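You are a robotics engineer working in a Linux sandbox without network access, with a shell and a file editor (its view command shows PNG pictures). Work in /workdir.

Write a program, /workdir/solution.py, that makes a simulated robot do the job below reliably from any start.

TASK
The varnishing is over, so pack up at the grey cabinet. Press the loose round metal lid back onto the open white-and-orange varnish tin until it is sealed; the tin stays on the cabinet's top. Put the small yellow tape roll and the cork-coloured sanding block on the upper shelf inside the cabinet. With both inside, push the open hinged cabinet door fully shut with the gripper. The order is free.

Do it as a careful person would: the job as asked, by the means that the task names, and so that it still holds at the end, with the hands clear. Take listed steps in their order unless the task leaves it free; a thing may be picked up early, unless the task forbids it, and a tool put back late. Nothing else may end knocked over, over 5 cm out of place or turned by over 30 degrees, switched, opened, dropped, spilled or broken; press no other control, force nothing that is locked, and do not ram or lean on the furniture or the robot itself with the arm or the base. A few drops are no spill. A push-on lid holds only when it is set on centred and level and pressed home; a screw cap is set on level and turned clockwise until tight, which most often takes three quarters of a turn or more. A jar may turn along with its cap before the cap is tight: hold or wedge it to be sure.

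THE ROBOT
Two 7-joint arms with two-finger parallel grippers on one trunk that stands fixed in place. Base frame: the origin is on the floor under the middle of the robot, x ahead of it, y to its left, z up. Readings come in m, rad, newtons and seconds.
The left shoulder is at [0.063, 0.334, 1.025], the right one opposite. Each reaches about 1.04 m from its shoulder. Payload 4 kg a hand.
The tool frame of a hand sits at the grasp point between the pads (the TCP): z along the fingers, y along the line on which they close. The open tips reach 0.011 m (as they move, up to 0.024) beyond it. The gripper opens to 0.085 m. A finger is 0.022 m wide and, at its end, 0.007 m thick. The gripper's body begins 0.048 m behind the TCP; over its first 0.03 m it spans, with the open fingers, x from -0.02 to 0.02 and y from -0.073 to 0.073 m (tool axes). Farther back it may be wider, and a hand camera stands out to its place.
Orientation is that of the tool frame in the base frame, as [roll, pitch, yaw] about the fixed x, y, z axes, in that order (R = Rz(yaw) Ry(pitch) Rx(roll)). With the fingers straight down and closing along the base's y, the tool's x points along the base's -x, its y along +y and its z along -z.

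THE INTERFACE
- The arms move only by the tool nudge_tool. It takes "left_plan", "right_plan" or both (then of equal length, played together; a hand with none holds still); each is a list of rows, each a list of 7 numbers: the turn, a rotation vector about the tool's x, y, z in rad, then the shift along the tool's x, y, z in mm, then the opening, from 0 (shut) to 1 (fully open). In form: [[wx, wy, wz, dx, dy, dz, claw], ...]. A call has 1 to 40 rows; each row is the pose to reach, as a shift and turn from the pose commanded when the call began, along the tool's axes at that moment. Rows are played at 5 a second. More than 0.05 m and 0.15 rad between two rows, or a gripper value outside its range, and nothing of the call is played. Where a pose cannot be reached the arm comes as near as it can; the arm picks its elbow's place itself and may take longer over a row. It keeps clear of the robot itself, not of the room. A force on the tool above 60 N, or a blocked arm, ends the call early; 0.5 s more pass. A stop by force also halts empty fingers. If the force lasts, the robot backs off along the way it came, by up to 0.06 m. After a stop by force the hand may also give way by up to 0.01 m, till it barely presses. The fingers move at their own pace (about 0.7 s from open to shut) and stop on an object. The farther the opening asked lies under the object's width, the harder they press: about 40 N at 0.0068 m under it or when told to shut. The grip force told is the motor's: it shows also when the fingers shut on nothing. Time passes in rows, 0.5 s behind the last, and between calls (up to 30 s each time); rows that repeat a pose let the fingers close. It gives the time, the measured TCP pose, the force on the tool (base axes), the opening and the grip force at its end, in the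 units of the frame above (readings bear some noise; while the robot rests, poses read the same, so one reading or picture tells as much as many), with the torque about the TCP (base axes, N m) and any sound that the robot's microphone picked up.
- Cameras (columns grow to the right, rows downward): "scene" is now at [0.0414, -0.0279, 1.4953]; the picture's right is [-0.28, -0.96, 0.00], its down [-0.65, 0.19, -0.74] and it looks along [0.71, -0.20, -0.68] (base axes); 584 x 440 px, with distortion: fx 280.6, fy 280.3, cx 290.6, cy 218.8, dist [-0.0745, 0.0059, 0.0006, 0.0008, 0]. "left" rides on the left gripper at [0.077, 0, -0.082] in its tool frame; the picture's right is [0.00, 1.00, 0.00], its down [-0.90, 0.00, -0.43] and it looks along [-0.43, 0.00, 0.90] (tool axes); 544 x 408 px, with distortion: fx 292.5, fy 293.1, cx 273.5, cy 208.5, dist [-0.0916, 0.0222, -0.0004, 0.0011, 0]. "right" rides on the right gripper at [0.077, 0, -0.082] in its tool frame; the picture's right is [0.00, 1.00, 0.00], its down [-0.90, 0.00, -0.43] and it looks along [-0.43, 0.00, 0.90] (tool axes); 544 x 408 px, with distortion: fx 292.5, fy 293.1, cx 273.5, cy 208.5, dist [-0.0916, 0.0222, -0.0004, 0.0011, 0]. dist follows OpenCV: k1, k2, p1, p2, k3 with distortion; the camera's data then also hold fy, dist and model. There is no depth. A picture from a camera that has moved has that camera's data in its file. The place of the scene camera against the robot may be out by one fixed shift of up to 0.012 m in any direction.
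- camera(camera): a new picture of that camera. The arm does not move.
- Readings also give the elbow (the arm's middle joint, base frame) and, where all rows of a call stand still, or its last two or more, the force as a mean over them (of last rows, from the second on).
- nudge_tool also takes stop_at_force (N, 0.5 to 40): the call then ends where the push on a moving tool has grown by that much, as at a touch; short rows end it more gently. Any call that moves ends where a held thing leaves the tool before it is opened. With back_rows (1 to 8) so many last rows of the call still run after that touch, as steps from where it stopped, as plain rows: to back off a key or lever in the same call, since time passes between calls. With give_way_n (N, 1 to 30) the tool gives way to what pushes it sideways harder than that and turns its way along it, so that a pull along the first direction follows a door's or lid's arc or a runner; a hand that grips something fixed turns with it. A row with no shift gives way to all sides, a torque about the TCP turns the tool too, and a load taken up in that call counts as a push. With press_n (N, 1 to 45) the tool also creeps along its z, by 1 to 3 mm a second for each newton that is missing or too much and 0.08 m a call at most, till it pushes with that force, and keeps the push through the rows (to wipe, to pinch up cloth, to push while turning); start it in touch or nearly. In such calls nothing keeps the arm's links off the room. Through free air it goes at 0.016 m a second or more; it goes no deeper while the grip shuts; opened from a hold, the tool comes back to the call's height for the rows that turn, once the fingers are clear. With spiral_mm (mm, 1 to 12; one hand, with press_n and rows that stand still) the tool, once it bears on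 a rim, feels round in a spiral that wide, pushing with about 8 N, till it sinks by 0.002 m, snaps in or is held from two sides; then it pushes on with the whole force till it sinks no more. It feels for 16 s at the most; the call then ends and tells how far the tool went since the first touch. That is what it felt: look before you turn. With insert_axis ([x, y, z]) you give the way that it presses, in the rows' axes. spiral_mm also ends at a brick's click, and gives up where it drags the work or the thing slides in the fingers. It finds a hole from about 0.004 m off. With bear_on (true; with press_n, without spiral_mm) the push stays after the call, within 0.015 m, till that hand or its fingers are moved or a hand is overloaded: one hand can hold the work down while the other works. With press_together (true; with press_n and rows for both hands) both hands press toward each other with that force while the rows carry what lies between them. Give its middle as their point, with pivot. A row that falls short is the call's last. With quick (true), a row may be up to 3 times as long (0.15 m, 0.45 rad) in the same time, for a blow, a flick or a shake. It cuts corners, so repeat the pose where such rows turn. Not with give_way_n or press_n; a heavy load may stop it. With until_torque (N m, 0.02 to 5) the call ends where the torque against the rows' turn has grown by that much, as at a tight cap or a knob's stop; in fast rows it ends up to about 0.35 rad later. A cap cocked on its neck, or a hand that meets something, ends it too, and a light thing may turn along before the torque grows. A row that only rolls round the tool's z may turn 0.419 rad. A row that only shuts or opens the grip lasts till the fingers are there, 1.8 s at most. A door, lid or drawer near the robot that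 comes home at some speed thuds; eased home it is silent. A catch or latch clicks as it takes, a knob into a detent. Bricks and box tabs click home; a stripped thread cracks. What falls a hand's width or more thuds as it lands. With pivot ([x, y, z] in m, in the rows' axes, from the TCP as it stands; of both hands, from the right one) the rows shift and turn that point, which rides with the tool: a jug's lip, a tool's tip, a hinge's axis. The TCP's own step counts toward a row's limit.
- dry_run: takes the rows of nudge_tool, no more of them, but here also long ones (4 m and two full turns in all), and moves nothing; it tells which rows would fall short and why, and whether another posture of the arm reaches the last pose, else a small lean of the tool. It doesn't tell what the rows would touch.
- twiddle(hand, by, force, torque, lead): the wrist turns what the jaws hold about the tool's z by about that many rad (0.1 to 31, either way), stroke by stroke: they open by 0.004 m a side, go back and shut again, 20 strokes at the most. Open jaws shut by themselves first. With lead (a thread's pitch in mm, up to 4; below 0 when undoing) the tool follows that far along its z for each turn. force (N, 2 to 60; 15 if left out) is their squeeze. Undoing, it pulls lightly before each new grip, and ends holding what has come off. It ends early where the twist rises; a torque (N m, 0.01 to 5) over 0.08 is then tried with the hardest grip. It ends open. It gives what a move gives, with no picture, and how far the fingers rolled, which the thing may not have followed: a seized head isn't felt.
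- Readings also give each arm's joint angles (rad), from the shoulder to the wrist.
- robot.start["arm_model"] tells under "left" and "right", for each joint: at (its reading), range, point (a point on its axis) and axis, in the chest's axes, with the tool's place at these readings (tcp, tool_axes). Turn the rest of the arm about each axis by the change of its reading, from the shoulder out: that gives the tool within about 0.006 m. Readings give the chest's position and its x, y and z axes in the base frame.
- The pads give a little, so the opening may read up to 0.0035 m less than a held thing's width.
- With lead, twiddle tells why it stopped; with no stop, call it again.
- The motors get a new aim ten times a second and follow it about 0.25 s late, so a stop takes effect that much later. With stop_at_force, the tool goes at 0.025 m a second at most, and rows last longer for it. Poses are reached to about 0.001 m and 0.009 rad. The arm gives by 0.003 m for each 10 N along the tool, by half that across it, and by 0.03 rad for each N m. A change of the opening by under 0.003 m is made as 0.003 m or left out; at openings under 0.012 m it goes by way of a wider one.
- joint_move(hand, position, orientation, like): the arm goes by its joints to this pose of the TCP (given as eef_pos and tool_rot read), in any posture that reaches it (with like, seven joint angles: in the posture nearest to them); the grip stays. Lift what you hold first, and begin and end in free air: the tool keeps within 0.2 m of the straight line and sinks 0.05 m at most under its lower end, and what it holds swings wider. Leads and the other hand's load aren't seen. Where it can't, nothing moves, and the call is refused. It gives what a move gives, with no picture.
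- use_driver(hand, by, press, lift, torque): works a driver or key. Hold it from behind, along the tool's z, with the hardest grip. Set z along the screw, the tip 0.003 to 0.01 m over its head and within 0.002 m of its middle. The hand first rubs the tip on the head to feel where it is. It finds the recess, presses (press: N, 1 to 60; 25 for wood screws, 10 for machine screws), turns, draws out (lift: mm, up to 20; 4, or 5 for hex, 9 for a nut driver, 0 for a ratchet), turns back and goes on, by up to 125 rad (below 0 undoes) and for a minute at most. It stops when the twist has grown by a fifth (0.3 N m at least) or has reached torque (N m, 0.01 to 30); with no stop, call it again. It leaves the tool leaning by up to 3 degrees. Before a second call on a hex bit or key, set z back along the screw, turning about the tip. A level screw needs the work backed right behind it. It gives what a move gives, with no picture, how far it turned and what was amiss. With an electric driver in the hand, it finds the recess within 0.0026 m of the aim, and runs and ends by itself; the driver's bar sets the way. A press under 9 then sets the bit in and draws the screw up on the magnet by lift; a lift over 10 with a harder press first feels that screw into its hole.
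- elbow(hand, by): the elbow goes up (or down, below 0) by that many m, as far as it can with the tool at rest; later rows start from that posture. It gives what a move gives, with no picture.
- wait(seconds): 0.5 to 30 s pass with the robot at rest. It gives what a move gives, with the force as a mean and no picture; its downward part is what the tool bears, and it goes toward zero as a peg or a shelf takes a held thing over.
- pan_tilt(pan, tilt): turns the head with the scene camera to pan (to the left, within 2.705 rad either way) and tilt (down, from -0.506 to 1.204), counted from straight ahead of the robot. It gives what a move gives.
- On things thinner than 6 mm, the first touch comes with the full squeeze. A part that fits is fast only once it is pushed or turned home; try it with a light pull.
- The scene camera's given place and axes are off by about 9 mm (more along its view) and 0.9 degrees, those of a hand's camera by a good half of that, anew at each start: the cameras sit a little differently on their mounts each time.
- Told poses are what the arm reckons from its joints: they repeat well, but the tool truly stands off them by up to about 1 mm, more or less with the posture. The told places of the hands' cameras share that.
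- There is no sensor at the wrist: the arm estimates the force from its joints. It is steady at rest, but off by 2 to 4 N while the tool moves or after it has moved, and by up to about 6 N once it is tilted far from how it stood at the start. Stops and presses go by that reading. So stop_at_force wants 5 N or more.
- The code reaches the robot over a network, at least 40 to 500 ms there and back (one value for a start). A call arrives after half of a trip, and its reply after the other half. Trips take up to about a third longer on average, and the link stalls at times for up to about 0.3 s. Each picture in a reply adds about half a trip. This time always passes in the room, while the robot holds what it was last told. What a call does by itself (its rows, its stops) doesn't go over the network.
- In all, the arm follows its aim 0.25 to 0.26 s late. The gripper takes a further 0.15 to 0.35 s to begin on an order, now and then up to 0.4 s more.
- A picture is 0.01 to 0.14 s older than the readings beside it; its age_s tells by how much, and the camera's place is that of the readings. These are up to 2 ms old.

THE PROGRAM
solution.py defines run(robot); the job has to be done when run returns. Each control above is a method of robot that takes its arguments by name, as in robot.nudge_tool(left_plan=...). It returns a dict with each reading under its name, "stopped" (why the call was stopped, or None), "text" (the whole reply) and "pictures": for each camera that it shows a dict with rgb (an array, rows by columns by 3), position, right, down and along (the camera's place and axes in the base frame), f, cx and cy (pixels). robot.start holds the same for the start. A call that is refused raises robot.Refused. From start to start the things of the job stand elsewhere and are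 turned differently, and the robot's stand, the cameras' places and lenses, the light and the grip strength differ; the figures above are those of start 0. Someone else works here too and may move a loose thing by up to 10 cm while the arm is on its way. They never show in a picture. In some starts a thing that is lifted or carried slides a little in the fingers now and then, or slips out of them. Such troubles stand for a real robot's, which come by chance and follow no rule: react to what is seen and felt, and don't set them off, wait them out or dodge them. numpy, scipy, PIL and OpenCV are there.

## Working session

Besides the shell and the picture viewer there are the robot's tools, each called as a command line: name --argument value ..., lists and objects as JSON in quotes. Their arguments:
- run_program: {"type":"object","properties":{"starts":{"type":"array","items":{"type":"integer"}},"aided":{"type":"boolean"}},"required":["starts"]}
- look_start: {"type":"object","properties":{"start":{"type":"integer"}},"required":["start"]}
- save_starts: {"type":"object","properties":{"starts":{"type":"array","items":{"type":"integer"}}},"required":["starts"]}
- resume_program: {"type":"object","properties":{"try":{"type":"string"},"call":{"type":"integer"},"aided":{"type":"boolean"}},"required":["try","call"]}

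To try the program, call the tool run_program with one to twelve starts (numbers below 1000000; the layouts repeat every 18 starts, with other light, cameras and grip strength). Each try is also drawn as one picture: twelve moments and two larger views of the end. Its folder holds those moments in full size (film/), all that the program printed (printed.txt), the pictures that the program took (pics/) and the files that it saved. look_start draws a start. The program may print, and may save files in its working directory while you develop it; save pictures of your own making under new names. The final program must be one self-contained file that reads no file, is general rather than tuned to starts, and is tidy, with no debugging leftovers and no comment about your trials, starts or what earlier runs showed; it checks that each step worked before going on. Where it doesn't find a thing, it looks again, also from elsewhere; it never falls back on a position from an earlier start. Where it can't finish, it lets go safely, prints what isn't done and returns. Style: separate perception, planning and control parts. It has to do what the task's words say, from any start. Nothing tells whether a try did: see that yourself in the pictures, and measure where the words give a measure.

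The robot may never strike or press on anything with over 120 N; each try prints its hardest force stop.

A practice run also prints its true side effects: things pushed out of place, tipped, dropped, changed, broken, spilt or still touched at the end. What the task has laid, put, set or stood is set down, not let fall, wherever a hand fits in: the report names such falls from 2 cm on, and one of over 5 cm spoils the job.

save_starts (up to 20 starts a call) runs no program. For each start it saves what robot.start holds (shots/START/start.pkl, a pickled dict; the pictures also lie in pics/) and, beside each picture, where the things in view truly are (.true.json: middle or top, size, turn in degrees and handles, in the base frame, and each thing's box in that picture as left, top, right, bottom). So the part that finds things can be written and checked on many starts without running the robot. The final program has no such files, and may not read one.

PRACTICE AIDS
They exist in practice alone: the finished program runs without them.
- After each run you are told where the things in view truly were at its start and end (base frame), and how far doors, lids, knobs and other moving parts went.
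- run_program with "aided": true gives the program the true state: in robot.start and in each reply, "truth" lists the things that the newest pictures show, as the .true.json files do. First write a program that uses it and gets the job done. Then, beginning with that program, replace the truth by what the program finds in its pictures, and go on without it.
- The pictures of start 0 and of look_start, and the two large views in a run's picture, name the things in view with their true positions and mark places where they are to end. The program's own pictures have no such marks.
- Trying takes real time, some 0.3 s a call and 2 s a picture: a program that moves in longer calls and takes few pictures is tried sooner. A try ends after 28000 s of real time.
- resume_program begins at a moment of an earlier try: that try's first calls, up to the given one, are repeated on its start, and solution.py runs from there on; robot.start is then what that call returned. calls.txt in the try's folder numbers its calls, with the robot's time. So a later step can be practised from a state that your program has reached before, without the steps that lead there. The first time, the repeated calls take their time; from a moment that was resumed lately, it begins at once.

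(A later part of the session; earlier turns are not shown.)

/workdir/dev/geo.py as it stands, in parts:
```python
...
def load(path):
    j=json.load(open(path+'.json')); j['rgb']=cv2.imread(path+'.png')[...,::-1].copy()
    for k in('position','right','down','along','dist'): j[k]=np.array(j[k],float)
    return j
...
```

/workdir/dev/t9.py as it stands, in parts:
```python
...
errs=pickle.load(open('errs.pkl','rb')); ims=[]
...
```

```bash
cd /workdir/dev; cat d_ctrl.py dbg.py b_cab.py off.py geo.py mont.py
```

```text
# ======================================================================================
# Control
# ======================================================================================

class Body:
    """Drives the robot, and keeps its newest readings and the poses and openings last commanded."""

    def __init__(self, robot):
        self.robot, self.readings = robot, robot.start
        chest = np.array(robot.start["chest position"])
        self.arms = {hand: Arm(robot.start["arm_model"][hand], chest) for hand in HANDS}
        self.aim = {hand: self.pose(hand) for hand in HANDS}
        self.claw = {hand: FULL_OPENING for hand in HANDS}
        self.least_opening = {}     # for a hand that holds something: the opening under which it is empty

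    def pose(self, hand):
        return Pose(np.array(self.readings[hand + "_eef_pos"]),
                    Rotation.from_euler("xyz", self.readings[hand + "_tool_rot"]).as_matrix())

    def posture(self, hand):
        return np.array(self.readings[hand + "_joint angles"])

    def opening(self, hand):
        return self.readings[hand + "_gripper_width"]

    def heard(self, *sounds):
        lines = [line for line in self.readings["text"].splitlines() if line.startswith("heard")]
        return any(sound in line for sound in sounds for line in lines)

    def balls(self, hand, posture=None):
        posture = self.posture(hand) if posture is None else posture
        middles, radii = self.arms[hand].balls(posture, hand_balls(self.opening(hand)))
        return middles[0], radii

    def all_balls(self):
        return [np.concatenate(part) for part in zip(*map(self.balls, HANDS))]

    def note(self, reply, hand, aim):
        """Keep a reply. Where the tool is not at its aim, the robot goes on from where the tool is."""
        self.readings = reply
        pose = self.pose(hand)
        there = np.linalg.norm(pose.p - aim.p) < 0.0025 and angle_between(pose.R, aim.R) < 0.025
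        self.aim[hand] = aim if there and not reply["stopped"] else pose
        LOG(self, hand, aim)
        if self.opening(hand) < self.least_opening.get(hand, -1.0):
            del self.least_opening[hand]
            raise Slipped("it slipped out of the fingers")
        return reply["stopped"]

    def play(self, hand, poses, **options):
        """Play one row for each pose; tell why the call stopped early, if it did."""
        start, claw = self.aim[hand], float(np.clip(self.claw[hand] / FULL_OPENING, 0, 1))
        rows = [[*Rotation.from_matrix(start.R.T @ pose.R).as_rotvec().tolist(),
                 *(1000 * start.R.T @ (pose.p - start.p)).tolist(), claw] for pose in poses]
        return self.note(self.robot.nudge_tool(**{hand + "_plan": rows}, **options), hand, poses[-1])

    def move(self, hand, *poses, speed=0.12, **options):
        """Go through the poses in straight lines; tell why the move stopped early, if it did."""
        path = [self.aim[hand]]
        for pose in poses:
            path += between(path[-1], pose, steps_needed(path[-1], pose, speed / 5, 0.11))
        for first in range(1, len(path), 40):
            if self.play(hand, path[first:first + 40], **options):
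                break
        return self.readings["stopped"]

    def go(self, hand, *poses, **options):
        """Move through free air, and make sure that the tool got there."""
        self.move(hand, *poses, **options)
        if np.linalg.norm(self.pose(hand).p - poses[-1].p) > 0.006:
            raise Trouble("the hand did not get where it was sent")

    def feel(self, hand, goal, force, speed=0.02):
        """Move toward the goal till something is felt; tell how far short of it the tool stands."""
        way = unit(goal.p - self.pose(hand).p)
        self.move(hand, goal, speed=speed, stop_at_force=force)
        return float((goal.p - self.pose(hand).p) @ way)

    def rise(self, hand, height):
        self.move(hand, shifted(self.aim[hand], UP * height))

    def press(self, hand, direction, force):
        """Press along the direction with that force."""
        self.play(hand, [self.aim[hand]] * 12, press_n=force, insert_axis=(self.aim[hand].R.T @ direction).tolist())

    def grip(self, hand, opening):
        """Drive the fingers to an opening; tell the opening at which they came to rest."""
        self.least_opening.pop(hand, None)
        if opening != self.claw[hand] or abs(self.opening(hand) - opening) > 0.004:
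            self.claw[hand] = opening
            self.play(hand, [self.aim[hand]] * 3)
        return self.opening(hand)

    def travel(self, hand, route):
        """Go by the joints through the postures, in pieces over which the tool keeps near a straight line."""
        arm = self.arms[hand]
        for goal in route:
            for _ in range(12):
                line = np.linspace(self.posture(hand), goal, 25)
                tcp = arm.forward(line)[2]
                last = max(k for k in range(1, 25) if k == 1 or nearly_straight(tcp[:k + 1]))
                self.swing(hand, line[last])
                if last == 24:
                    break

    def swing(self, hand, posture):
        pose = self.arms[hand].pose(posture)
        try:
            reply = self.robot.joint_move(hand=hand, position=pose.p.tolist(), like=posture.tolist(),
                                          orientation=Rotation.from_matrix(pose.R).as_euler("xyz").tolist())
        except self.robot.Refused as refusal:
            DBG('REFUSED', refusal, posture)
            raise NoWay("the robot refused the move") from refusal
        if self.note(reply, hand, pose):
            raise Trouble("the arm was stopped on its way")

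    def turn_head(self, pan, tilt):
        self.readings = self.robot.pan_tilt(pan=float(pan), tilt=float(tilt))

    def picture(self, camera):
        return self.robot.camera(camera=camera)["pictures"][camera]


def nearly_straight(points):
    line = np.linspace(points[0], points[-1], len(points))
    return (np.linalg.norm(points - line, axis=1).max() < 0.12
            and points[:, 2].min() > min(points[0, 2], points[-1, 2]) - 0.03)


import pickle, time, traceback
np.set_printoptions(precision=4, suppress=True, linewidth=200)
_LOGF=[]
def DBG(*a):
    if not _LOGF: _LOGF.append(open('log.txt','w'))
    print(*a,file=_LOGF[0],flush=True)
def LOG(b,h,aim):
    p=b.pose(h); r=b.readings
    extra=[l for l in r['text'].split('\n') if not l.startswith(('left_','right_','chest','head','clock','left joints','right joints','truth','stops so far'))]
    import sys
    f=sys._getframe(2); names=[]
    while f and len(names)<5: names.append(f.f_code.co_name); f=f.f_back
    DBG('   .',h[0],r['clock'],'<'.join(n for n in names if n not in('play','move','travel'))[:28],p.p,'err',np.round((p.p-aim.p)*1000,1),round(angle_between(p.R,aim.R),3),'F',r[h+'_contact_force'],'w',r[h+'_gripper_width'],r[h+'_gripper_force'],' | '.join(extra).replace("the commanded pose now lies on the row's line, as far along as the tool got",'').replace('the force on the tool changed by as much as was asked','force')[:300])
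def REPORT(w):
    return ' '.join('%s(%.3f %.3f %.0f s%.2f d%.0f)'%(n,*t.place[:2],np.degrees(t.yaw),t.score,t.doubt*1000) for n,t in w.scene.on_top.items())
_SN={}
def SNAP(w,name,*views):
    c=w.scene.cabinet
    _SN[name]=[(v.picture,v.robot_balls,dict(w.camera_errors),(*c.origin[:2],c.yaw,c.door)) for v in views]; pickle.dump(_SN,open('snaps.pkl','wb'))


DIRECTIONS = 12             # in which a picture is searched for edges

# Straight edges as (start, end): the cabinet's in its frame, the door's as they lie with it shut, from its hinge.
BODY_EDGES = [((0, -HALF_WIDTH, TOP_Z), (0, HALF_WIDTH, TOP_Z)),
              ((0, -HALF_WIDTH, TOP_Z), (DEPTH, -HALF_WIDTH, TOP_Z)),
              ((0, HALF_WIDTH, TOP_Z), (DEPTH, HALF_WIDTH, TOP_Z)),
              ((DEPTH, -HALF_WIDTH, TOP_Z), (DEPTH, HALF_WIDTH, TOP_Z)),
              ((0, HINGE_V, TOP_Z - TOP_THICKNESS), (0, 0, TOP_Z - TOP_THICKNESS)),
              ((0, 0, FLOOR_Z), (0, 0, DOOR_TOP)),
              ((0, HINGE_V, FLOOR_Z), (0, 0, FLOOR_Z)),
              ((SHELF_FRONT, HINGE_V, SHELF_Z), (SHELF_FRONT, -0.03, SHELF_Z))]
DOOR_EDGES = [((0, 0, DOOR_TOP), (0, DOOR_WIDTH, DOOR_TOP)),
              ((DOOR_THICKNESS, 0, DOOR_TOP), (DOOR_THICKNESS, DOOR_WIDTH, DOOR_TOP)),
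              ((DOOR_THICKNESS, DOOR_WIDTH, FLOOR_Z), (DOOR_THICKNESS, DOOR_WIDTH, DOOR_TOP)),
              ((DOOR_THICKNESS, 0, FLOOR_Z), (DOOR_THICKNESS, DOOR_WIDTH, FLOOR_Z))]


def dashes(edges, spacing):
    """Short dashes (start, end) along the edges; upright edges get half as many."""
    found = []
    for start, end in np.array(edges, float):
        count = int(np.linalg.norm((end - start) * [1, 1, 0.5]) / spacing) + 1
        found += [(point, point + 0.005 * unit(end - start))
                  for point in start + np.outer((np.arange(count) + 0.5) / count, end - start)]
    return np.array(found)


def turned(points, angles):
    """The points (..., dashes, 2, 3) turned about z by each of the angles."""
    cos, sin = np.cos(angles)[:, None, None], np.sin(angles)[:, None, None]
    x, y, z = np.moveaxis(points, -1, 0)
    return np.stack([cos * x - sin * y, sin * x + cos * y, z + 0 * cos], axis=-1)


def cabinet_dashes(poses, spacing):
    """The dashes of the cabinet's edges for each pose (x, y, yaw, door angle)."""
    body = dashes(BODY_EDGES, spacing)
    door = turned(dashes(DOOR_EDGES, spacing), poses[:, 3]) + [0, HINGE_V, 0]
    local = np.concatenate([np.broadcast_to(body, (len(poses), *body.shape)), door], axis=1)
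    return turned(local, poses[:, 2]) + (poses[:, :3] * [1, 1, 0])[:, None, None]


class Edges:
    """How clearly a view shows an edge, for each pixel and each direction."""

    def __init__(self, view, length=5.0):
        self.view = view
        grey = np.log(view.rgb.mean(axis=2) + 10)
        x, y = np.meshgrid(*[np.arange(-12, 13)] * 2)
        self.strength = np.empty((DIRECTIONS, *grey.shape), np.float32)
        for k in range(DIRECTIONS):
            cos, sin, _ = level(np.pi * k / DIRECTIONS)
            along, across = cos * x + sin * y, cos * y - sin * x
            kernel = across * np.exp(-0.5 * (along / length) ** 2 - 0.5 * (across / 0.9) ** 2)
            step = np.abs(cv2.filter2D(grey, -1, kernel / np.maximum(kernel, 0).sum()))
            self.strength[k] = np.sqrt(step) * np.minimum(1, step / (cv2.dilate(step, np.ones((3, 3))) + 1e-6)) ** 0.5
        self.strength = np.tanh(self.strength / 0.4)
        self.maps = {}

    def within_reach(self, reach):
        """The strongest edge within so many pixels, less what is usual round there."""
        if reach not in self.maps:
            disc = cv2.getStructuringElement(cv2.MORPH_ELLIPSE, (2 * reach + 1,) * 2)
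            maps = [cv2.dilate(strength * self.view.free, disc) for strength in self.strength]
            self.maps[reach] = np.array([(m - cv2.blur(m, (41 + 6 * reach,) * 2)) * self.view.free for m in maps])
        return self.maps[reach]

    def support(self, dashes, reach):
        """How well the picture bears out each dash; 0 for those that it does not show."""
        pixels, inside = self.view.project(dashes)
        run = pixels[..., 1, :] - pixels[..., 0, :]
        direction = np.round(np.arctan2(run[..., 1], run[..., 0]) * DIRECTIONS / np.pi) % DIRECTIONS
        where = np.array([direction, pixels[..., 0, 1], pixels[..., 0, 0]])
        return map_coordinates(self.within_reach(reach), where, order=int(reach == 0)) * inside[..., 0]


def climb(score, poses, spread, reaches):
    """Improve poses by trying ever nearer ones round the best; score(poses, reach) rates them."""
    random = np.random.default_rng(0)
    for reach in reaches:
        poses = np.vstack([poses, poses[random.integers(len(poses), size=600)] + random.normal(size=(600, len(spread))) * spread])
        scores = score(poses, reach)
        poses, spread = poses[np.argsort(-scores)[:12]], np.multiply(spread, 0.7)
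    return poses[0], scores.max()


def cabinet_score(edges, spacing):
    def score(poses, reach):
        parts = np.array_split(poses, len(poses) // 3000 + 1)
        support = [sum(e.support(cabinet_dashes(part, spacing), reach) for e in edges).mean(axis=1) for part in parts]
        return np.concatenate(support) * (poses[:, 3] > 0.3)
    return score


def find_cabinet(views):
    """Search for the cabinet anywhere within reach in front of the robot; also tell how well it shows."""
    edges = [Edges(view) for view in views]
    u, v, yaw = np.mgrid[0.25:0.96:0.035, -0.65:0.4:0.035, -0.9:1.25:0.06].reshape(3, -1)
    poses = np.column_stack([u * np.cos(yaw) - v * np.sin(yaw), u * np.sin(yaw) + v * np.cos(yaw), yaw, np.full(len(u), 1.6)])
    poses = poses[np.argsort(-cabinet_score(edges, 0.07)(poses, 6))[:400]]
    poses = np.vstack([poses * [1, 1, 1, 0] + [0, 0, 0, door] for door in np.arange(0.4, 1.9, 0.1)])
    score = cabinet_score(edges, 0.035)
    poses, best = poses[np.argsort(-score(poses, 5))], []
    while len(poses) and len(best) < 6:
        best.append(climb(score, poses[:1], (0.015, 0.015, 0.03, 0.08), (4, 3, 2, 1, 1, 0, 0)))
        poses = poses[np.abs((poses - poses[0]) / [0.05, 0.05, 0.1, 0.3]).max(axis=1) > 1]
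    pose, clearness = max(best, key=lambda found: found[1])
    return Cabinet(*pose), clearness


def refine_cabinet(views, cabinet):
    """Fit the cabinet to close views, starting from a place that is off by a few centimetres."""
    guess = np.array([[*cabinet.origin[:2], cabinet.yaw, cabinet.door]])
    pose, clearness = climb(cabinet_score([Edges(view) for view in views], 0.015), guess,
                            (0.015, 0.015, 0.02, 0.04), (6, 4, 3, 2, 1, 1, 0, 0, 0, 0))
    return Cabinet(*pose), clearness
import pickle,glob,json,time,sys,os
D=os.path.dirname(os.path.abspath(__file__))+'/'
for f in('a_head','b_perc','b_cab','b_top','c_plan','c_opts','d_ctrl','xlib'):
    if os.path.exists(D+f+'.py'): exec(compile(open(D+f+'.py').read(),f,'exec'))
np.set_printoptions(precision=4, suppress=True, linewidth=200)
def hand_only(p,w=0.085):
    Rc=np.array([p['right'],p['down'],p['along']]); Rt=np.array([[0,1,0],[-0.9022,0,-0.4314],[-0.4314,0,0.9022]])
    R=Rc.T@Rt; t=p['position']-R@[0.077,0,-0.082]; b=hand_balls(w); return t+b[:,:3]@R.T,b[:,3]
def start_of(s):
    d=pickle.load(open(D+f'../shots/{s}/start.pkl','rb')); th={}
    for c in ['scene','left','right']:
        for t in json.load(open(D+f'../shots/{s}/pics/000_{c}.true.json'))['things']: th.setdefault(t['name'],t)
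    d['truth']=list(th.values())
    class R: start=d
    cab,th=from_truth(R); return R,cab,th
def all_balls(b):
    l,r=b.balls('left'),b.balls('right'); return np.vstack([l[0],r[0]]),np.r_[l[1],r[1]]
import numpy as np, cv2, pickle, json, sys
sys.path.insert(0,'/workdir')
def load(path):
    j=json.load(open(path+'.json')); j['rgb']=cv2.imread(path+'.png')[...,::-1].copy()
    for k in('position','right','down','along','dist'): j[k]=np.array(j[k],float)
    return j
def proj(p,X):
    R=np.array([p['right'],p['down'],p['along']]); Y=(np.asarray(X,float)-p['position'])@R.T
    x,y=Y[...,0]/Y[...,2],Y[...,1]/Y[...,2]; k1,k2,p1,p2,k3=p['dist']; r=x*x+y*y; d=1+k1*r+k2*r*r
    return np.stack([p['f']*(x*d+2*p1*x*y+p2*(r+2*x*x))+p['cx'],p['fy']*(y*d+p1*(r+2*y*y)+2*p2*x*y)+p['cy']],-1),(Y[...,2]>0.02)&(r<2.5)
def ray(p,uv):
    K=np.array([[p['f'],0,p['cx']],[0,p['fy'],p['cy']],[0,0,1]])
    n=cv2.undistortPointsIter(np.asarray(uv,float).reshape(-1,1,2),K,p['dist'],None,None,(3,30,1e-9)).reshape(-1,2)
    return np.c_[n,np.ones(len(n))]@np.array([p['right'],p['down'],p['along']])
def hit(p,uv,axis,val,o,R):
    R3=np.eye(3); R3[:2,:2]=R; c=R3.T@(p['position']-np.r_[o,0]); d=ray(p,uv)@R3
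    return c+d*((val-c[axis])/d[:,axis])[:,None]
def ortho(p,o,R,axis,val,ra,rb,res):
    "picture laid on a plane of the cabinet frame; columns: ra, rows: rb"
    a=np.arange(ra[0],ra[1],res*np.sign(ra[1]-ra[0])); b=np.arange(rb[0],rb[1],res*np.sign(rb[1]-rb[0])); A,B=np.meshgrid(a,b)
    X={2:np.stack([B,A,A*0+val],-1),0:np.stack([A*0+val,A,B],-1),1:np.stack([A,A*0+val,B],-1)}[axis]
    R3=np.eye(3); R3[:2,:2]=R; uv,ok=proj(p,X@R3.T+np.r_[o,0]); uv[~ok]=-5
    im=cv2.remap(p['rgb'],uv[...,0].astype('f4'),uv[...,1].astype('f4'),cv2.INTER_CUBIC)
    for v in np.arange(-2,2,0.1):
        i=int(round((v-ra[0])/(a[1]-a[0]))); j=int(round((v-rb[0])/(b[1]-b[0])))
        if 0<=i<len(a): cv2.line(im,(i,0),(i,8),(255,0,0)); cv2.putText(im,'%.1f'%v,(i-10,20),0,0.35,(255,255,0))
        if 0<=j<len(b): cv2.line(im,(0,j),(8,j),(255,0,0)); cv2.putText(im,'%.1f'%v,(10,j+4),0,0.35,(255,255,0))
    return im
import sys
from PIL import Image
out=sys.argv[1]; cols=int(sys.argv[2]); sc=float(sys.argv[3]); fs=sys.argv[4:]
ims=[Image.open(f).convert('RGB') for f in fs]
ims=[i.resize((int(i.width*sc),int(i.height*sc)),Image.LANCZOS) for i in ims]
w=max(i.width for i in ims); h=max(i.height for i in ims); rows=(len(ims)+cols-1)//cols
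m=Image.new('RGB',(w*cols,h*rows))
for k,i in enumerate(ims): m.paste(i,((k%cols)*w,(k//cols)*h))
m.save(out)
```

```bash
cd /workdir; ls runs/011_start2 runs/011_start2/pics | head -80; cat dev/xlib.py; cat runs/011_start2/printed.txt; head -c 3000 shots/2/pics/000_scene.true.json
```

```text
runs/011_start2:
calls.txt
film
film.png
log.txt
pics
printed.txt
solution.py

runs/011_start2/pics:
000_left.json
000_left.png
000_right.json
000_right.png
000_scene.json
000_scene.png
005_right.json
005_right.png
007_right.json
007_right.png
010_right.json
010_right.png
013_right.json
013_right.png
015_right.json
015_right.png
018_right.json
018_right.png
021_right.json
021_right.png
023_right.json
023_right.png
026_right.json
026_right.png
028_right.json
028_right.png
032_right.json
032_right.png
035_right.json
035_right.png
038_right.json
038_right.png
041_right.json
041_right.png
044_right.json
044_right.png
046_right.json
046_right.png
049_right.json
049_right.png
052_right.json
052_right.png
054_right.json
054_right.png
058_right.json
058_right.png
062_right.json
062_right.png
080_right.json
080_right.png
087_right.json
087_right.png
090_right.json
090_right.png
093_right.json
093_right.png
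095_right.json
095_right.png
097_right.json
097_right.png
100_right.json
100_right.png
102_right.json
102_right.png
104_right.json
104_right.png
107_right.json
107_right.png
109_right.json
109_right.png
A=np.radians
class X:
    def __init__(s,robot,cab,things):
        s.b=Body(robot); s.cab=cab; s.things=things
    def planner(s,h,opening=None,**kw):
        o='left' if h=='right' else 'right'
        return Planner(s.b.arms[h],s.b.posture(h),s.b.balls(o),furniture(s.cab)+s.things,s.b.opening(h) if opening is None else opening,**kw)
    def goto(s,h,options,opening=None,touch=(),load=()):
        t=time.process_time(); plans=s.planner(h,opening,touch=touch,load=load).plans(options); t1=time.process_time()
        for pl in plans[:5]:
            r=s.planner(h,load=load).route(pl.first)
            if r is not None:
                DBG('plan',len(plans),round(pl.cost,2),pl.note,pl.first,'route',len(r),'cpu',round(t1-t,2),round(time.process_time()-t1,2))
                s.b.travel(h,r); DBG('   posture off',s.b.posture(h)-pl.first); return pl
        raise Trouble('no plan %d'%len(plans))
    def truth(s,cam='scene',names=('lid','wood varnish tin')):
        s.b.picture(cam)
        out={t['name']:t for t in s.b.truth}
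        for n in names:
            if n in out: DBG('TRUTH',n,out[n]['centre'],'tilt',out[n]['tilt'],out[n]['foot_top_z'],out[n]['yaw'],{k:v for k,v in out[n].items() if k not in('name','centre','tilt','foot_top_z','yaw','size','box')})
        return out
def tip_pose(point,R,opening=0.0):
    "pose whose lowest finger-tip edge is at the point"
    low=R@np.array([-FINGER_WIDTH/2*np.sign(R[2,0]),0,tip_reach(opening)])
    return Pose(point-low,R)
def from_truth(robot,extra=()):
    th={t['name']:t for t in list(robot.start['truth'])+list(extra)}
    d=th['right grey cabinet door']; p=np.array(d['pivot']); c=np.array(d['centre'])
    a=np.round(np.degrees(wrap(heading_of(c-p)-np.arctan2(-0.022,-0.173)))/15)*15
    cab=Cabinet(*(p+0.349*level(A(a+90)))[:2],A(a),A(100))
    return cab,th
def solids_of(cab,th):
    return [drum('tin',th['wood varnish tin']['centre'],0.053,0.9,1.017),Solid('block',np.array(th['sanding block']['centre']),BLOCK_SIZE/2,A(th['sanding block']['yaw'])),Solid('back',cab.place([0.33,0,0.94]),np.array([0.11,0.36,0.045]),cab.yaw)]
def pointing(target,heading,pitch,dist,roll=0):
    R=hand_axes(heading,pitch,roll); return Pose(np.array(target)-R[:,2]*dist,R)
Sealing the lid did not come to the edge
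Shelving neither hand can take it
Sealing the lid did not come to the edge
Shelving neither hand can take it
Sealing the lid did not come to the edge
Shelving neither hand can take it
[False, True, False] 364.1
{"time_s": 0.0, "things": [{"name": "wood varnish tin", "centre": [0.653, 0.077, 0.958], "size": [0.106, 0.106, 0.117], "yaw": 8.0, "tilt": 0, "foot_top_z": [0.9, 1.017], "box": [251, 136, 290, 190]}, {"name": "insulating tape", "centre": [0.57, 0.219, 0.909], "size": [0.062, 0.062, 0.019], "yaw": 132.0, "tilt": 0, "foot_top_z": [0.9, 0.919], "box": [209, 183, 232, 203]}, {"name": "top grey cabinet shelf", "top": [0.626, 0.272, 0.482], "size": [0.69, 0.406], "yaw": -45.0}, {"name": "sanding block", "centre": [0.398, 0.34, 0.915], "size": [0.11, 0.062, 0.03], "yaw": -43.0, "tilt": 0, "foot_top_z": [0.9, 0.93], "box": [134, 216, 186, 260]}, {"name": "right grey cabinet door", "centre": [0.598, -0.28, 0.47], "handles": [[0.564, -0.413, 0.558]], "moves": "turns", "axis": [0.0, 0.0, 1.0], "pivot": [0.705, -0.142, 0.47], "now": 100.0, "shut_open": [0.0, 105.0], "box": [314, 176, 438, 321]}, {"name": "lid", "centre": [0.44, 0.211, 0.902], "size": [0.105, 0.105, 0.004], "yaw": -45.0, "tilt": 0, "foot_top_z": [0.9, 0.903], "box": [195, 215, 233, 245]}, {"name": "dustpan", "centre": [0.539, 0.479, 0.932], "size": [0.291, 0.208, 0.064], "yaw": -45.0, "tilt": 0, "foot_top_z": [0.9, 0.964], "handles": [[0.473, 0.545, 0.949]], "box": [74, 160, 193, 222]}]}
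```

View /workdir/runs/011_start2/film.png

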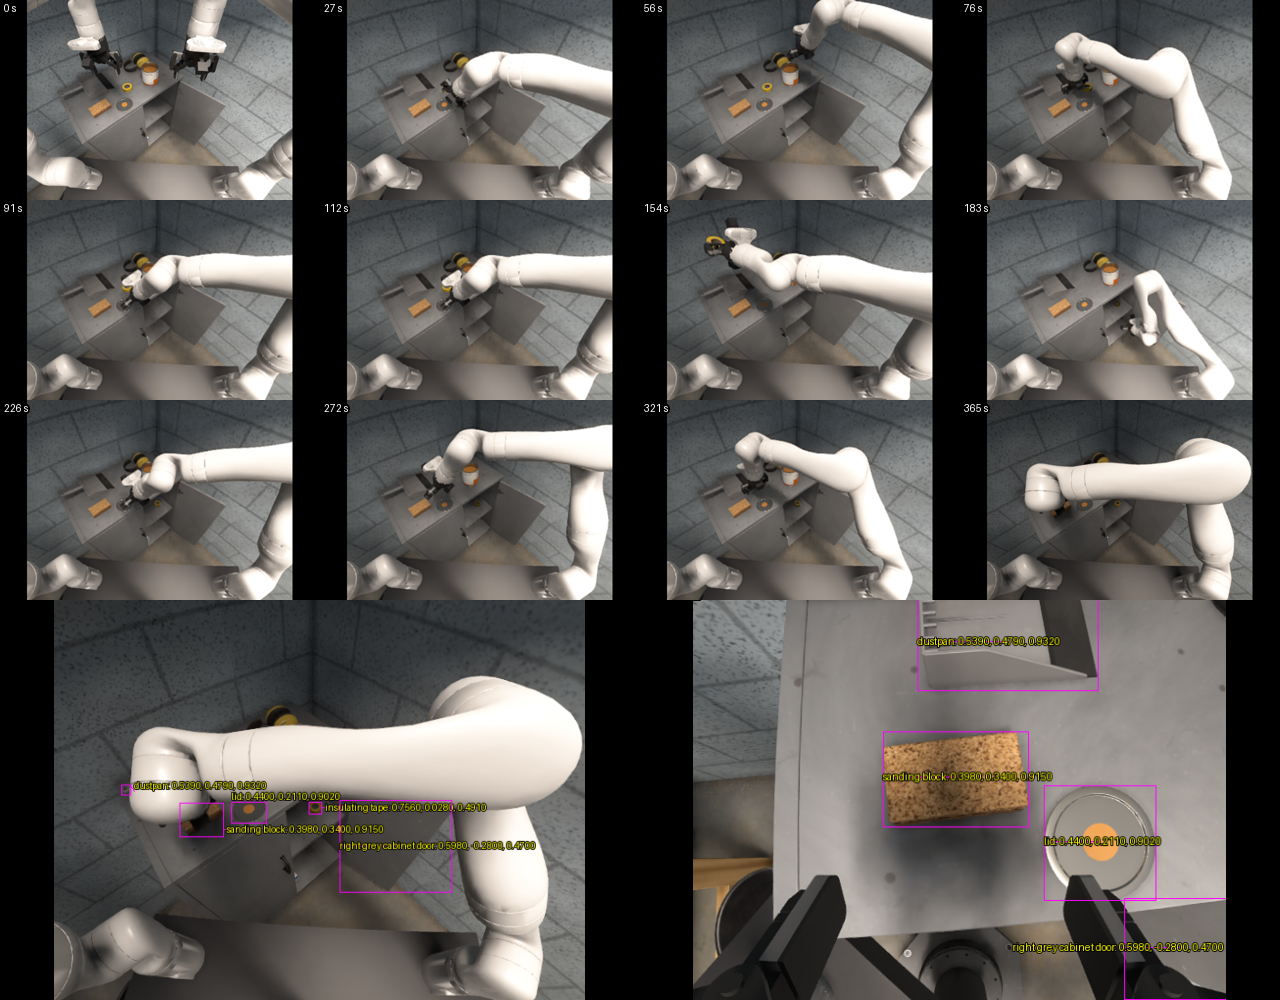

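```bash
cd /workdir/runs/011_start2; grep -v '^   \.' log.txt | cut -c1-230 | head -70; python ../../dev/mont.py /tmp/m.png 3 0.8 pics/0{26,28,32,58,62,80}_right.png
```

```text
cabinet [0.4444 0.1307 0.    ] [44.0114 99.9245] 0.23441622
start tin(0.641 0.087 52 s0.88 d45) lid(0.438 0.219 128 s0.90 d11) tape(0.572 0.229 -172 s0.83 d12) block(0.394 0.351 138 s0.99 d11)
===== Sealing 
plan 108 156 0.87 None [-0.8103 -0.3048  0.2964  1.8554  0.0878  1.5785  2.1418] route 1
plan 69 76 1.88 None [ 0.8777  0.0332 -0.0812  1.6993 -0.0101  0.7984  0.0223] route 1
calibration 5 [ 0.0022 -0.0031  0.0011  0.0037 -0.0031 -0.001 ] [0.4395 0.209  0.9035] 0.31725690359101577
plan 264 283 0.75 None [-0.07   -0.244  -0.3473  2.3156 -0.5788  0.3178  0.6112] route 1
cabinet [0.4585 0.1008 0.    ] [45.1233 99.9045] 0.51623976
study None None tin(0.641 0.087 52 s0.88 d45) lid(0.437 0.205 161 s0.98 d12) tape(0.568 0.226 68 s0.89 d8) block(0.394 0.351 138 s0.99 d11)
study None None tin(0.641 0.087 52 s0.88 d45) lid(0.440 0.209 109 s0.97 d3) tape(0.574 0.219 -146 s0.83 d4) block(0.396 0.341 138 s0.96 d4)
study None None tin(0.641 0.087 52 s0.88 d45) lid(0.440 0.209 90 s0.94 d2) tape(0.574 0.219 -146 s0.83 d4) block(0.396 0.342 138 s0.97 d3)
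study None None tin(0.641 0.087 52 s0.88 d45) lid(0.440 0.209 90 s0.94 d2) tape(0.573 0.220 55 s0.84 d4) block(0.396 0.342 138 s0.97 d3)
study None None tin(0.641 0.087 52 s0.88 d45) lid(0.440 0.209 90 s0.94 d2) tape(0.573 0.220 55 s0.84 d4) block(0.396 0.342 138 s0.97 d3)
study None None tin(0.662 0.069 141 s0.83 d8) lid(0.440 0.209 90 s0.94 d2) tape(0.573 0.220 55 s0.84 d4) block(0.386 0.329 135 s0.95 d4)
plan 264 349 0.64 None [ 0.3901  0.39   -0.2932  1.3047  0.1728  0.8543 -0.1075] route 1
study tin (array([0.6514, 0.076 , 0.9   ]), np.float32(0.91), np.float64(0.0019)) tin(0.651 0.076 100 s0.91 d2) lid(0.433 0.211 -162 s0.85 d4) tape(0.565 0.221 96 s0.83 d4) block(0.386 0.329 135 s0.95 d4)
plan 264 251 0.37 None [ 0.7724  0.3164 -0.2433  1.7756  0.1809  0.452  -0.1443] route 1
study lid (array([0.4391, 0.2092, 0.9   ]), np.float64(0.93), np.float64(0.0019)) tin(0.651 0.076 100 s0.91 d2) lid(0.439 0.209 162 s0.93 d2) tape(0.565 0.221 96 s0.83 d4) block(0.395 0.342 138 s0.98 d3)
plan 54 83 0.98 None [ 0.9139  0.8042 -0.1391  0.8869  0.1893  1.1173 -0.2598] route 1
study lid None tin(0.651 0.076 100 s0.91 d2) lid(0.439 0.209 162 s0.93 d2) tape(0.565 0.221 96 s0.83 d4) block(0.393 0.343 137 s0.98 d2)
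plan 264 253 0.52 None [ 0.7647  0.3215 -0.2434  1.7683  0.1829  0.4545 -0.1457] route 1
study lid (array([0.4392, 0.2092, 0.9   ]), np.float64(0.94), np.float64(0.0019)) tin(0.651 0.076 100 s0.91 d2) lid(0.439 0.209 162 s0.94 d2) tape(0.565 0.221 96 s0.83 d4) block(0.393 0.343 137 s0.98 d2)
plan 54 123 0.97 None [ 0.9138  0.8043 -0.1388  0.8866  0.1891  1.1174 -0.2596] route 1
study lid None tin(0.651 0.076 100 s0.91 d2) lid(0.439 0.209 162 s0.94 d2) tape(0.565 0.221 96 s0.83 d4) block(0.393 0.343 137 s0.98 d2)
plan 264 254 0.52 None [ 0.7646  0.3216 -0.2434  1.7681  0.183   0.4545 -0.1457] route 1
study lid (array([0.4391, 0.2091, 0.9   ]), np.float64(0.93), np.float64(0.0019)) tin(0.651 0.076 100 s0.91 d2) lid(0.439 0.209 -180 s0.93 d2) tape(0.565 0.221 96 s0.83 d4) block(0.393 0.343 137 s0.98 d2)
plan 54 167 0.35 None [ 0.9138  0.804  -0.1388  0.8871  0.1891  1.1172 -0.2596] route 1
study lid None tin(0.651 0.076 100 s0.91 d2) lid(0.439 0.209 -180 s0.93 d2) tape(0.565 0.221 96 s0.83 d4) block(0.393 0.343 137 s0.98 d2)
plan 264 253 0.52 None [ 0.7644  0.3214 -0.2435  1.7684  0.183   0.4545 -0.1458] route 1
study lid (array([0.4391, 0.2092, 0.9   ]), np.float64(0.93), np.float64(0.0019)) tin(0.651 0.076 100 s0.91 d2) lid(0.439 0.209 -180 s0.93 d2) tape(0.565 0.221 96 s0.83 d4) block(0.393 0.343 137 s0.98 d2)
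plan 54 151 0.45 None [ 0.9136  0.8041 -0.1393  0.8871  0.1895  1.1172 -0.2598] route 1
study lid None tin(0.651 0.076 100 s0.91 d2) lid(0.439 0.209 -180 s0.93 d2) tape(0.565 0.221 96 s0.83 d4) block(0.393 0.342 137 s0.98 d2)
plan 264 253 0.52 None [ 0.7644  0.3214 -0.2436  1.7684  0.1831  0.4545 -0.1458] route 1
study lid (array([0.4391, 0.2094, 0.9   ]), np.float64(0.94), np.float64(0.0019)) tin(0.651 0.076 100 s0.91 d2) lid(0.439 0.209 -180 s0.93 d2) tape(0.565 0.221 96 s0.83 d4) block(0.393 0.342 137 s0.98 d2)
plan 54 160 0.35 None [ 0.9131  0.8042 -0.1406  0.887   0.1906  1.1173 -0.2603] route 1
study lid None tin(0.651 0.076 100 s0.91 d2) lid(0.439 0.209 -180 s0.93 d2) tape(0.565 0.221 96 s0.83 d4) block(0.393 0.342 137 s0.98 d2)
plan 264 253 0.52 None [ 0.7645  0.3214 -0.2433  1.7684  0.1829  0.4545 -0.1457] route 1
study lid (array([0.4392, 0.2096, 0.9   ]), np.float64(0.93), np.float64(0.0019)) tin(0.651 0.076 100 s0.91 d2) lid(0.439 0.210 -180 s0.93 d2) tape(0.565 0.221 96 s0.83 d4) block(0.393 0.342 137 s0.98 d2)
TROUBLE Traceback (most recent call last):
  File "solution.py", line 1757, in run
    task.run()
    ~~~~~~~~^^
  File "solution.py", line 1460, in run
    self.bring_to_edge()
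    ~~~~~~~~~~~~~~~~~~^^
  File "solution.py", line 1482, in bring_to_edge
    raise Trouble("the lid did not come to the edge")
<run_path>.Trouble: the lid did not come to the edge

===== Shelving tape
plan 241 368 0.48 None [ 0.3235  0.6194 -0.5508  1.3089  0.0175  0.7437  0.5258] route 1
study tape (array([0.5704, 0.2187, 0.9   ]), np.float64(0.72), np.float64(0.0019)) tin(0.651 0.076 100 s0.91 d2) lid(0.439 0.210 -180 s0.93 d2) tape(0.570 0.219 -174 s0.72 d2) block(0.393 0.342 137 s0.98 d2)
plan 258 296 0.65 None [ 1.131   0.5542  0.2069  1.3308  0.292   0.7573 -0.716 ] route 1
study tape (array([0.5688, 0.2192, 0.9   ]), np.float64(0.74), np.float64(0.0019)) tin(0.651 0.076 100 s0.91 d2) lid(0.434 0.209 -180 s0.80 d2) tape(0.569 0.219 -171 s0.74 d2) block(0.393 0.342 137 s0.98 d2)
grasp tape right [30. 40. 50. 60.] True
plan 144 18 1.49 (np.float64(0.6981317007977318), np.float64(0.5235987755982988)) [ 1.1121  0.6516  0.3345  1.7196 -0.0976 -0.2333 -0.1503] route 2
study tape (array([0.5643, 0.2151, 0.9   ]), np.float64(0.72), np.float64(0.0015)) tin(0.651 0.076 100 s0.91 d2) lid(0.434 0.209 -180 s0.80 d2) tape(0.564 0.215 -171 s0.72 d1) block(0.393 0.342 137 s0.98 d2)
plan 126 105 0.16 [0.7486 0.0237 0.482 ] [ 0.6296  1.666   0.2414  2.0364  0.0122 -1.5971 -0.2705] route 4
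shelf tape (array([ 0.1623, -0.2627,  0.482 ]), array([0.0106, 0.0069, 0.    ]), np.float64(0.8125937031484258))
===== Shelving block
plan 264 334 1.06 None [ 0.5936  0.6235 -0.5851  1.2757  0.0542  0.7776  0.4948] route 4
study block (array([0.398 , 0.3371, 0.9   ]), np.float64(0.96), np.float64(0.0019)) tin(0.651 0.076 100 s0.91 d2) lid(0.442 0.204 -164 s0.94 d2) block(0.398 0.337 138 s0.96 d2)
plan 264 186 0.71 None [ 0.9846  0.6062 -0.5519  1.2932  0.8535  0.9568 -1.0563] route 2
study block (array([0.3963, 0.3385, 0.9   ]), np.float64(0.96), np.float64(0.0019)) tin(0.651 0.076 100 s0.91 d2) lid(0.442 0.204 -164 s0.94 d2) block(0.398 0.337 138 s0.96 d2)
TROUBLE Traceback (most recent call last):
  File "solution.py", line 1757, in run
    task.run()
    ~~~~~~~~^^
  File "solution.py", line 1612, in run
    hand, pitches, direct = self.choose_grasp()
```

View /tmp/m.png

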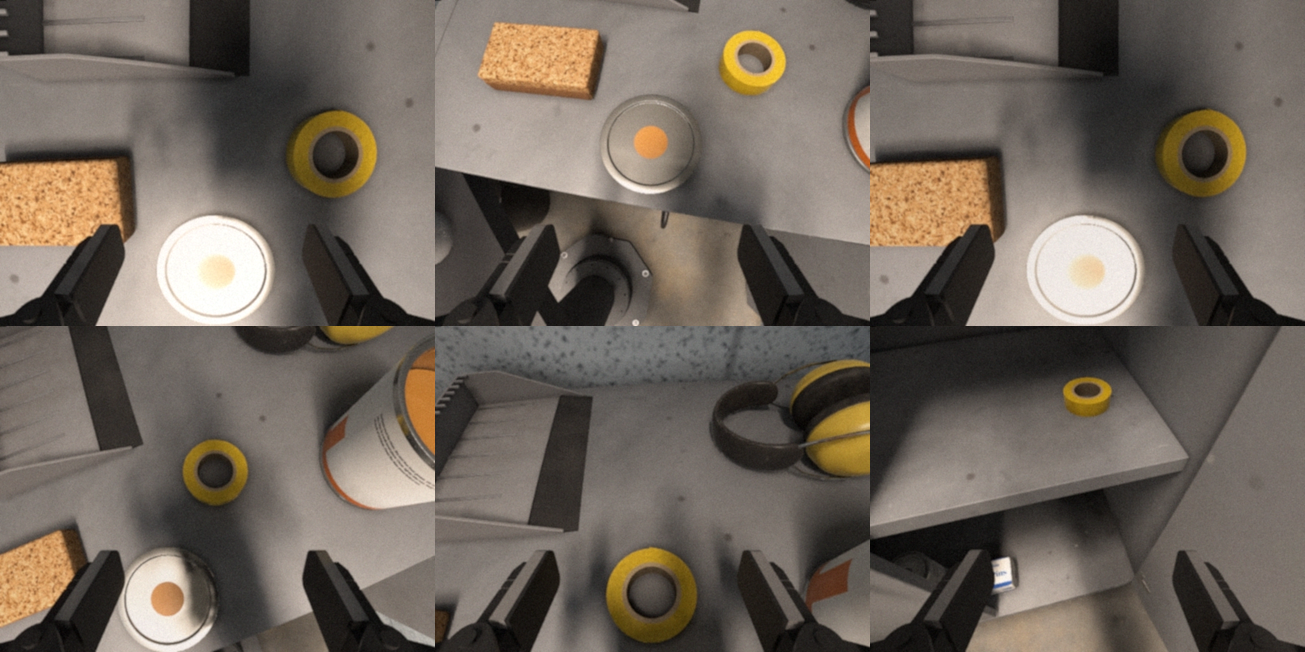

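```bash
cd /workdir/dev; cat t13.py; cat t9.py; python - <<'E'
import pickle
d=pickle.load(open('/workdir/runs/010_start3/data.pkl','rb')); print(type(d), len(d)); 
x=d[0] if isinstance(d,list) else d
print(type(x), x.keys() if isinstance(x,dict) else [type(i) for i in x])
print(pickle.load(open('errs.pkl','rb')) if __import__('os').path.exists('errs.pkl') else pickle.load(open('/workdir/errs.pkl','rb')))
E
```

```text
from off import *
from geo import load
R,cab,th=start_of(2); e=np.array([0.0022,-0.0031,0.0011,0.0037,-0.0031,-0.001]); obs=[]; ims=[]
for f in sorted(glob.glob('../runs/011_start2/pics/0[0-6]*_right.json'))[1:]:
    p=load(f[:-5]); v=View(p,e,hand_only(p))
    for k,sh in(('lid',DOT),('insulating tape',TAPE)):
        for g in sightings(v,cab,TOP,sh):
            if flat_distance(g.place,th[k]['centre'])<0.02 and g.score>0.7:
                t=UP*(sh.heights[-1]); obs.append((p,v.project(g.place+t)[0],at_height(th[k]['centre'],0.9)+t,f[-14:-11],k[:3],g.score))
    if f[-14:-11] in('054','062','026'):
        c=v.colours(cab,TOP); ims.append(np.vstack([p['rgb'][...,::-1],(np.dstack([c['yellow']*0,c['yellow'],c['orange']])*255).astype('u1')]))
cv2.imwrite('/tmp/a.png',np.hstack(ims))
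res=lambda x:np.concatenate([Camera(p,x).project(X)[0]-px for p,px,X,*_ in obs])
x=least_squares(res,e,x_scale=0.005,loss='soft_l1').x; print(x)
for o,a,b in zip(obs,res(e).reshape(-1,2),res(x).reshape(-1,2)): print(o[3],o[4],round(o[5],2),np.round(o[1]),np.round(a,1),np.round(b,1))
from off import *
errs=pickle.load(open('errs.pkl','rb')); ims=[]
for s in errs:
    d=pickle.load(open(f'../runs/010_start{s}/data.pkl','rb')); R,cab,th=start_of(s)
    p=d['tin'][0]; v=View(p,errs[s],hand_only(p)); c=th['wood varnish tin']['centre']
    g=sightings(v,cab,TOP,TIN_MOUTH)[0]; m=centre_of_rings(v,at_height(g.place,RIM_Z-0.001))
    p=d['cal1'][0]; v2=View(p,errs[s],hand_only(p)); g2=sightings(v2,cab,TOP,DOT)[0]; m2=centre_of_rings(v2,g2.place+UP*0.002)
    print(s,np.round((g.place-c)[:2]*1000,1),np.round((m-c)[:2]*1000,1),round(tin_outline(Edges(v,2.5),g.place),2),'lid',np.round((g2.place-th['lid']['centre'])[:2]*1000,1),np.round((m2-th['lid']['centre'])[:2]*1000,1))
    cl=Clutter(cab)
    for n in('cal0','cal4','tape','block','tin','front'):
        p=d[n][0]; v=View(p,errs[s],hand_only(p)); ours=np.zeros(v.free.shape,bool)
        for k,sh in(('lid',round_shape(None,LID_RADIUS,(0.002,))),('insulating tape',TAPE._replace(hole=0)),('sanding block',BLOCK)):
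            ours|=miss_distance(v,...,sh,TOP_Z,*th[k]['centre'][:2],A(th[k]['yaw']))<0.008
        hid=miss_distance(v,...,round_shape(None,TIN_RADIUS,tuple(np.linspace(0,TIN_HEIGHT,9))),TOP_Z,*c[:2],0)<0.005
        cl.add(v,ours,hid)
    cl.distance(np.zeros((1,3))); H=(cl.filled*(np.arange(cl.filled.shape[2])+1)).max(2)
    im=cv2.applyColorMap((H*23).astype('u1')[::-1,::-1],cv2.COLORMAP_JET); im[(cl.shown.max(2)<2)[::-1,::-1]]//=2; im=cv2.resize(im,None,fx=5,fy=5,interpolation=0)
    v=View(d['tape'][0],errs[s],hand_only(d['tape'][0])); pl=at_height
    pts=cl.cells[:,:,0]*[1,1,0]+[0,0,0.9]; pts=cv2.resize(pts,None,fx=5,fy=5)[::-1,::-1]
    o=np.dstack([v.lookup(v.rgb[...,k],pts) for k in(2,1,0)]).astype('u1'); ims.append(np.hstack([im,o]))
ims.append(ims[0]*0)
cv2.imwrite('/tmp/a.png',np.hstack([np.vstack(ims[:4]),np.vstack(ims[4:])]))
for s in range(0,36):
    R,cab,th=start_of(s); b=Body(R); T=[];F=[]
    for c in('scene','left','right'):
        v=View(R.start['pictures'][c],np.zeros(6),all_balls(b)); e=Edges(v,2.5)
        for x in sightings(v,cab,TOP,TIN_MOUTH):
            if x.score>0.55: (T if flat_distance(x.place,th['wood varnish tin']['centre'])<0.06 else F).append('%s%d/%d'%(c[0],99*x.score,100*tin_outline(e,x.place)))
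    print(s,*T,'  F',*F)
<class 'dict'> 12
<class 'dict'> dict_keys(['scene0', 'cal0', 'cal1', 'cal2', 'cal3', 'cal4', 'tape', 'block', 'tin', 'front', 'shelf', 'door'])
{0: array([ 0.00369129, -0.00212667, -0.00016983, -0.00137658, -0.00424671,
       -0.00105199]), 13: array([-0.00062718,  0.00130974, -0.00106461, -0.00286036, -0.00132265,
       -0.00068121]), 15: array([ 0.00170967,  0.00216858, -0.00061991, -0.00091087, -0.00633586,
       -0.00258578]), 17: array([ 0.00096039,  0.00231316,  0.00073593,  0.00359532, -0.00334146,
       -0.00136119]), 3: array([-0.00212792, -0.00087792,  0.00106458,  0.00191041, -0.00348726,
       -0.00210925]), 6: array([-0.00085213, -0.00499808, -0.00029094, -0.00334699, -0.00174472,
       -0.00103303]), 7: array([-0.00129221, -0.00055895,  0.00229984,  0.0066686 , -0.00044072,
       -0.00055317])}
```

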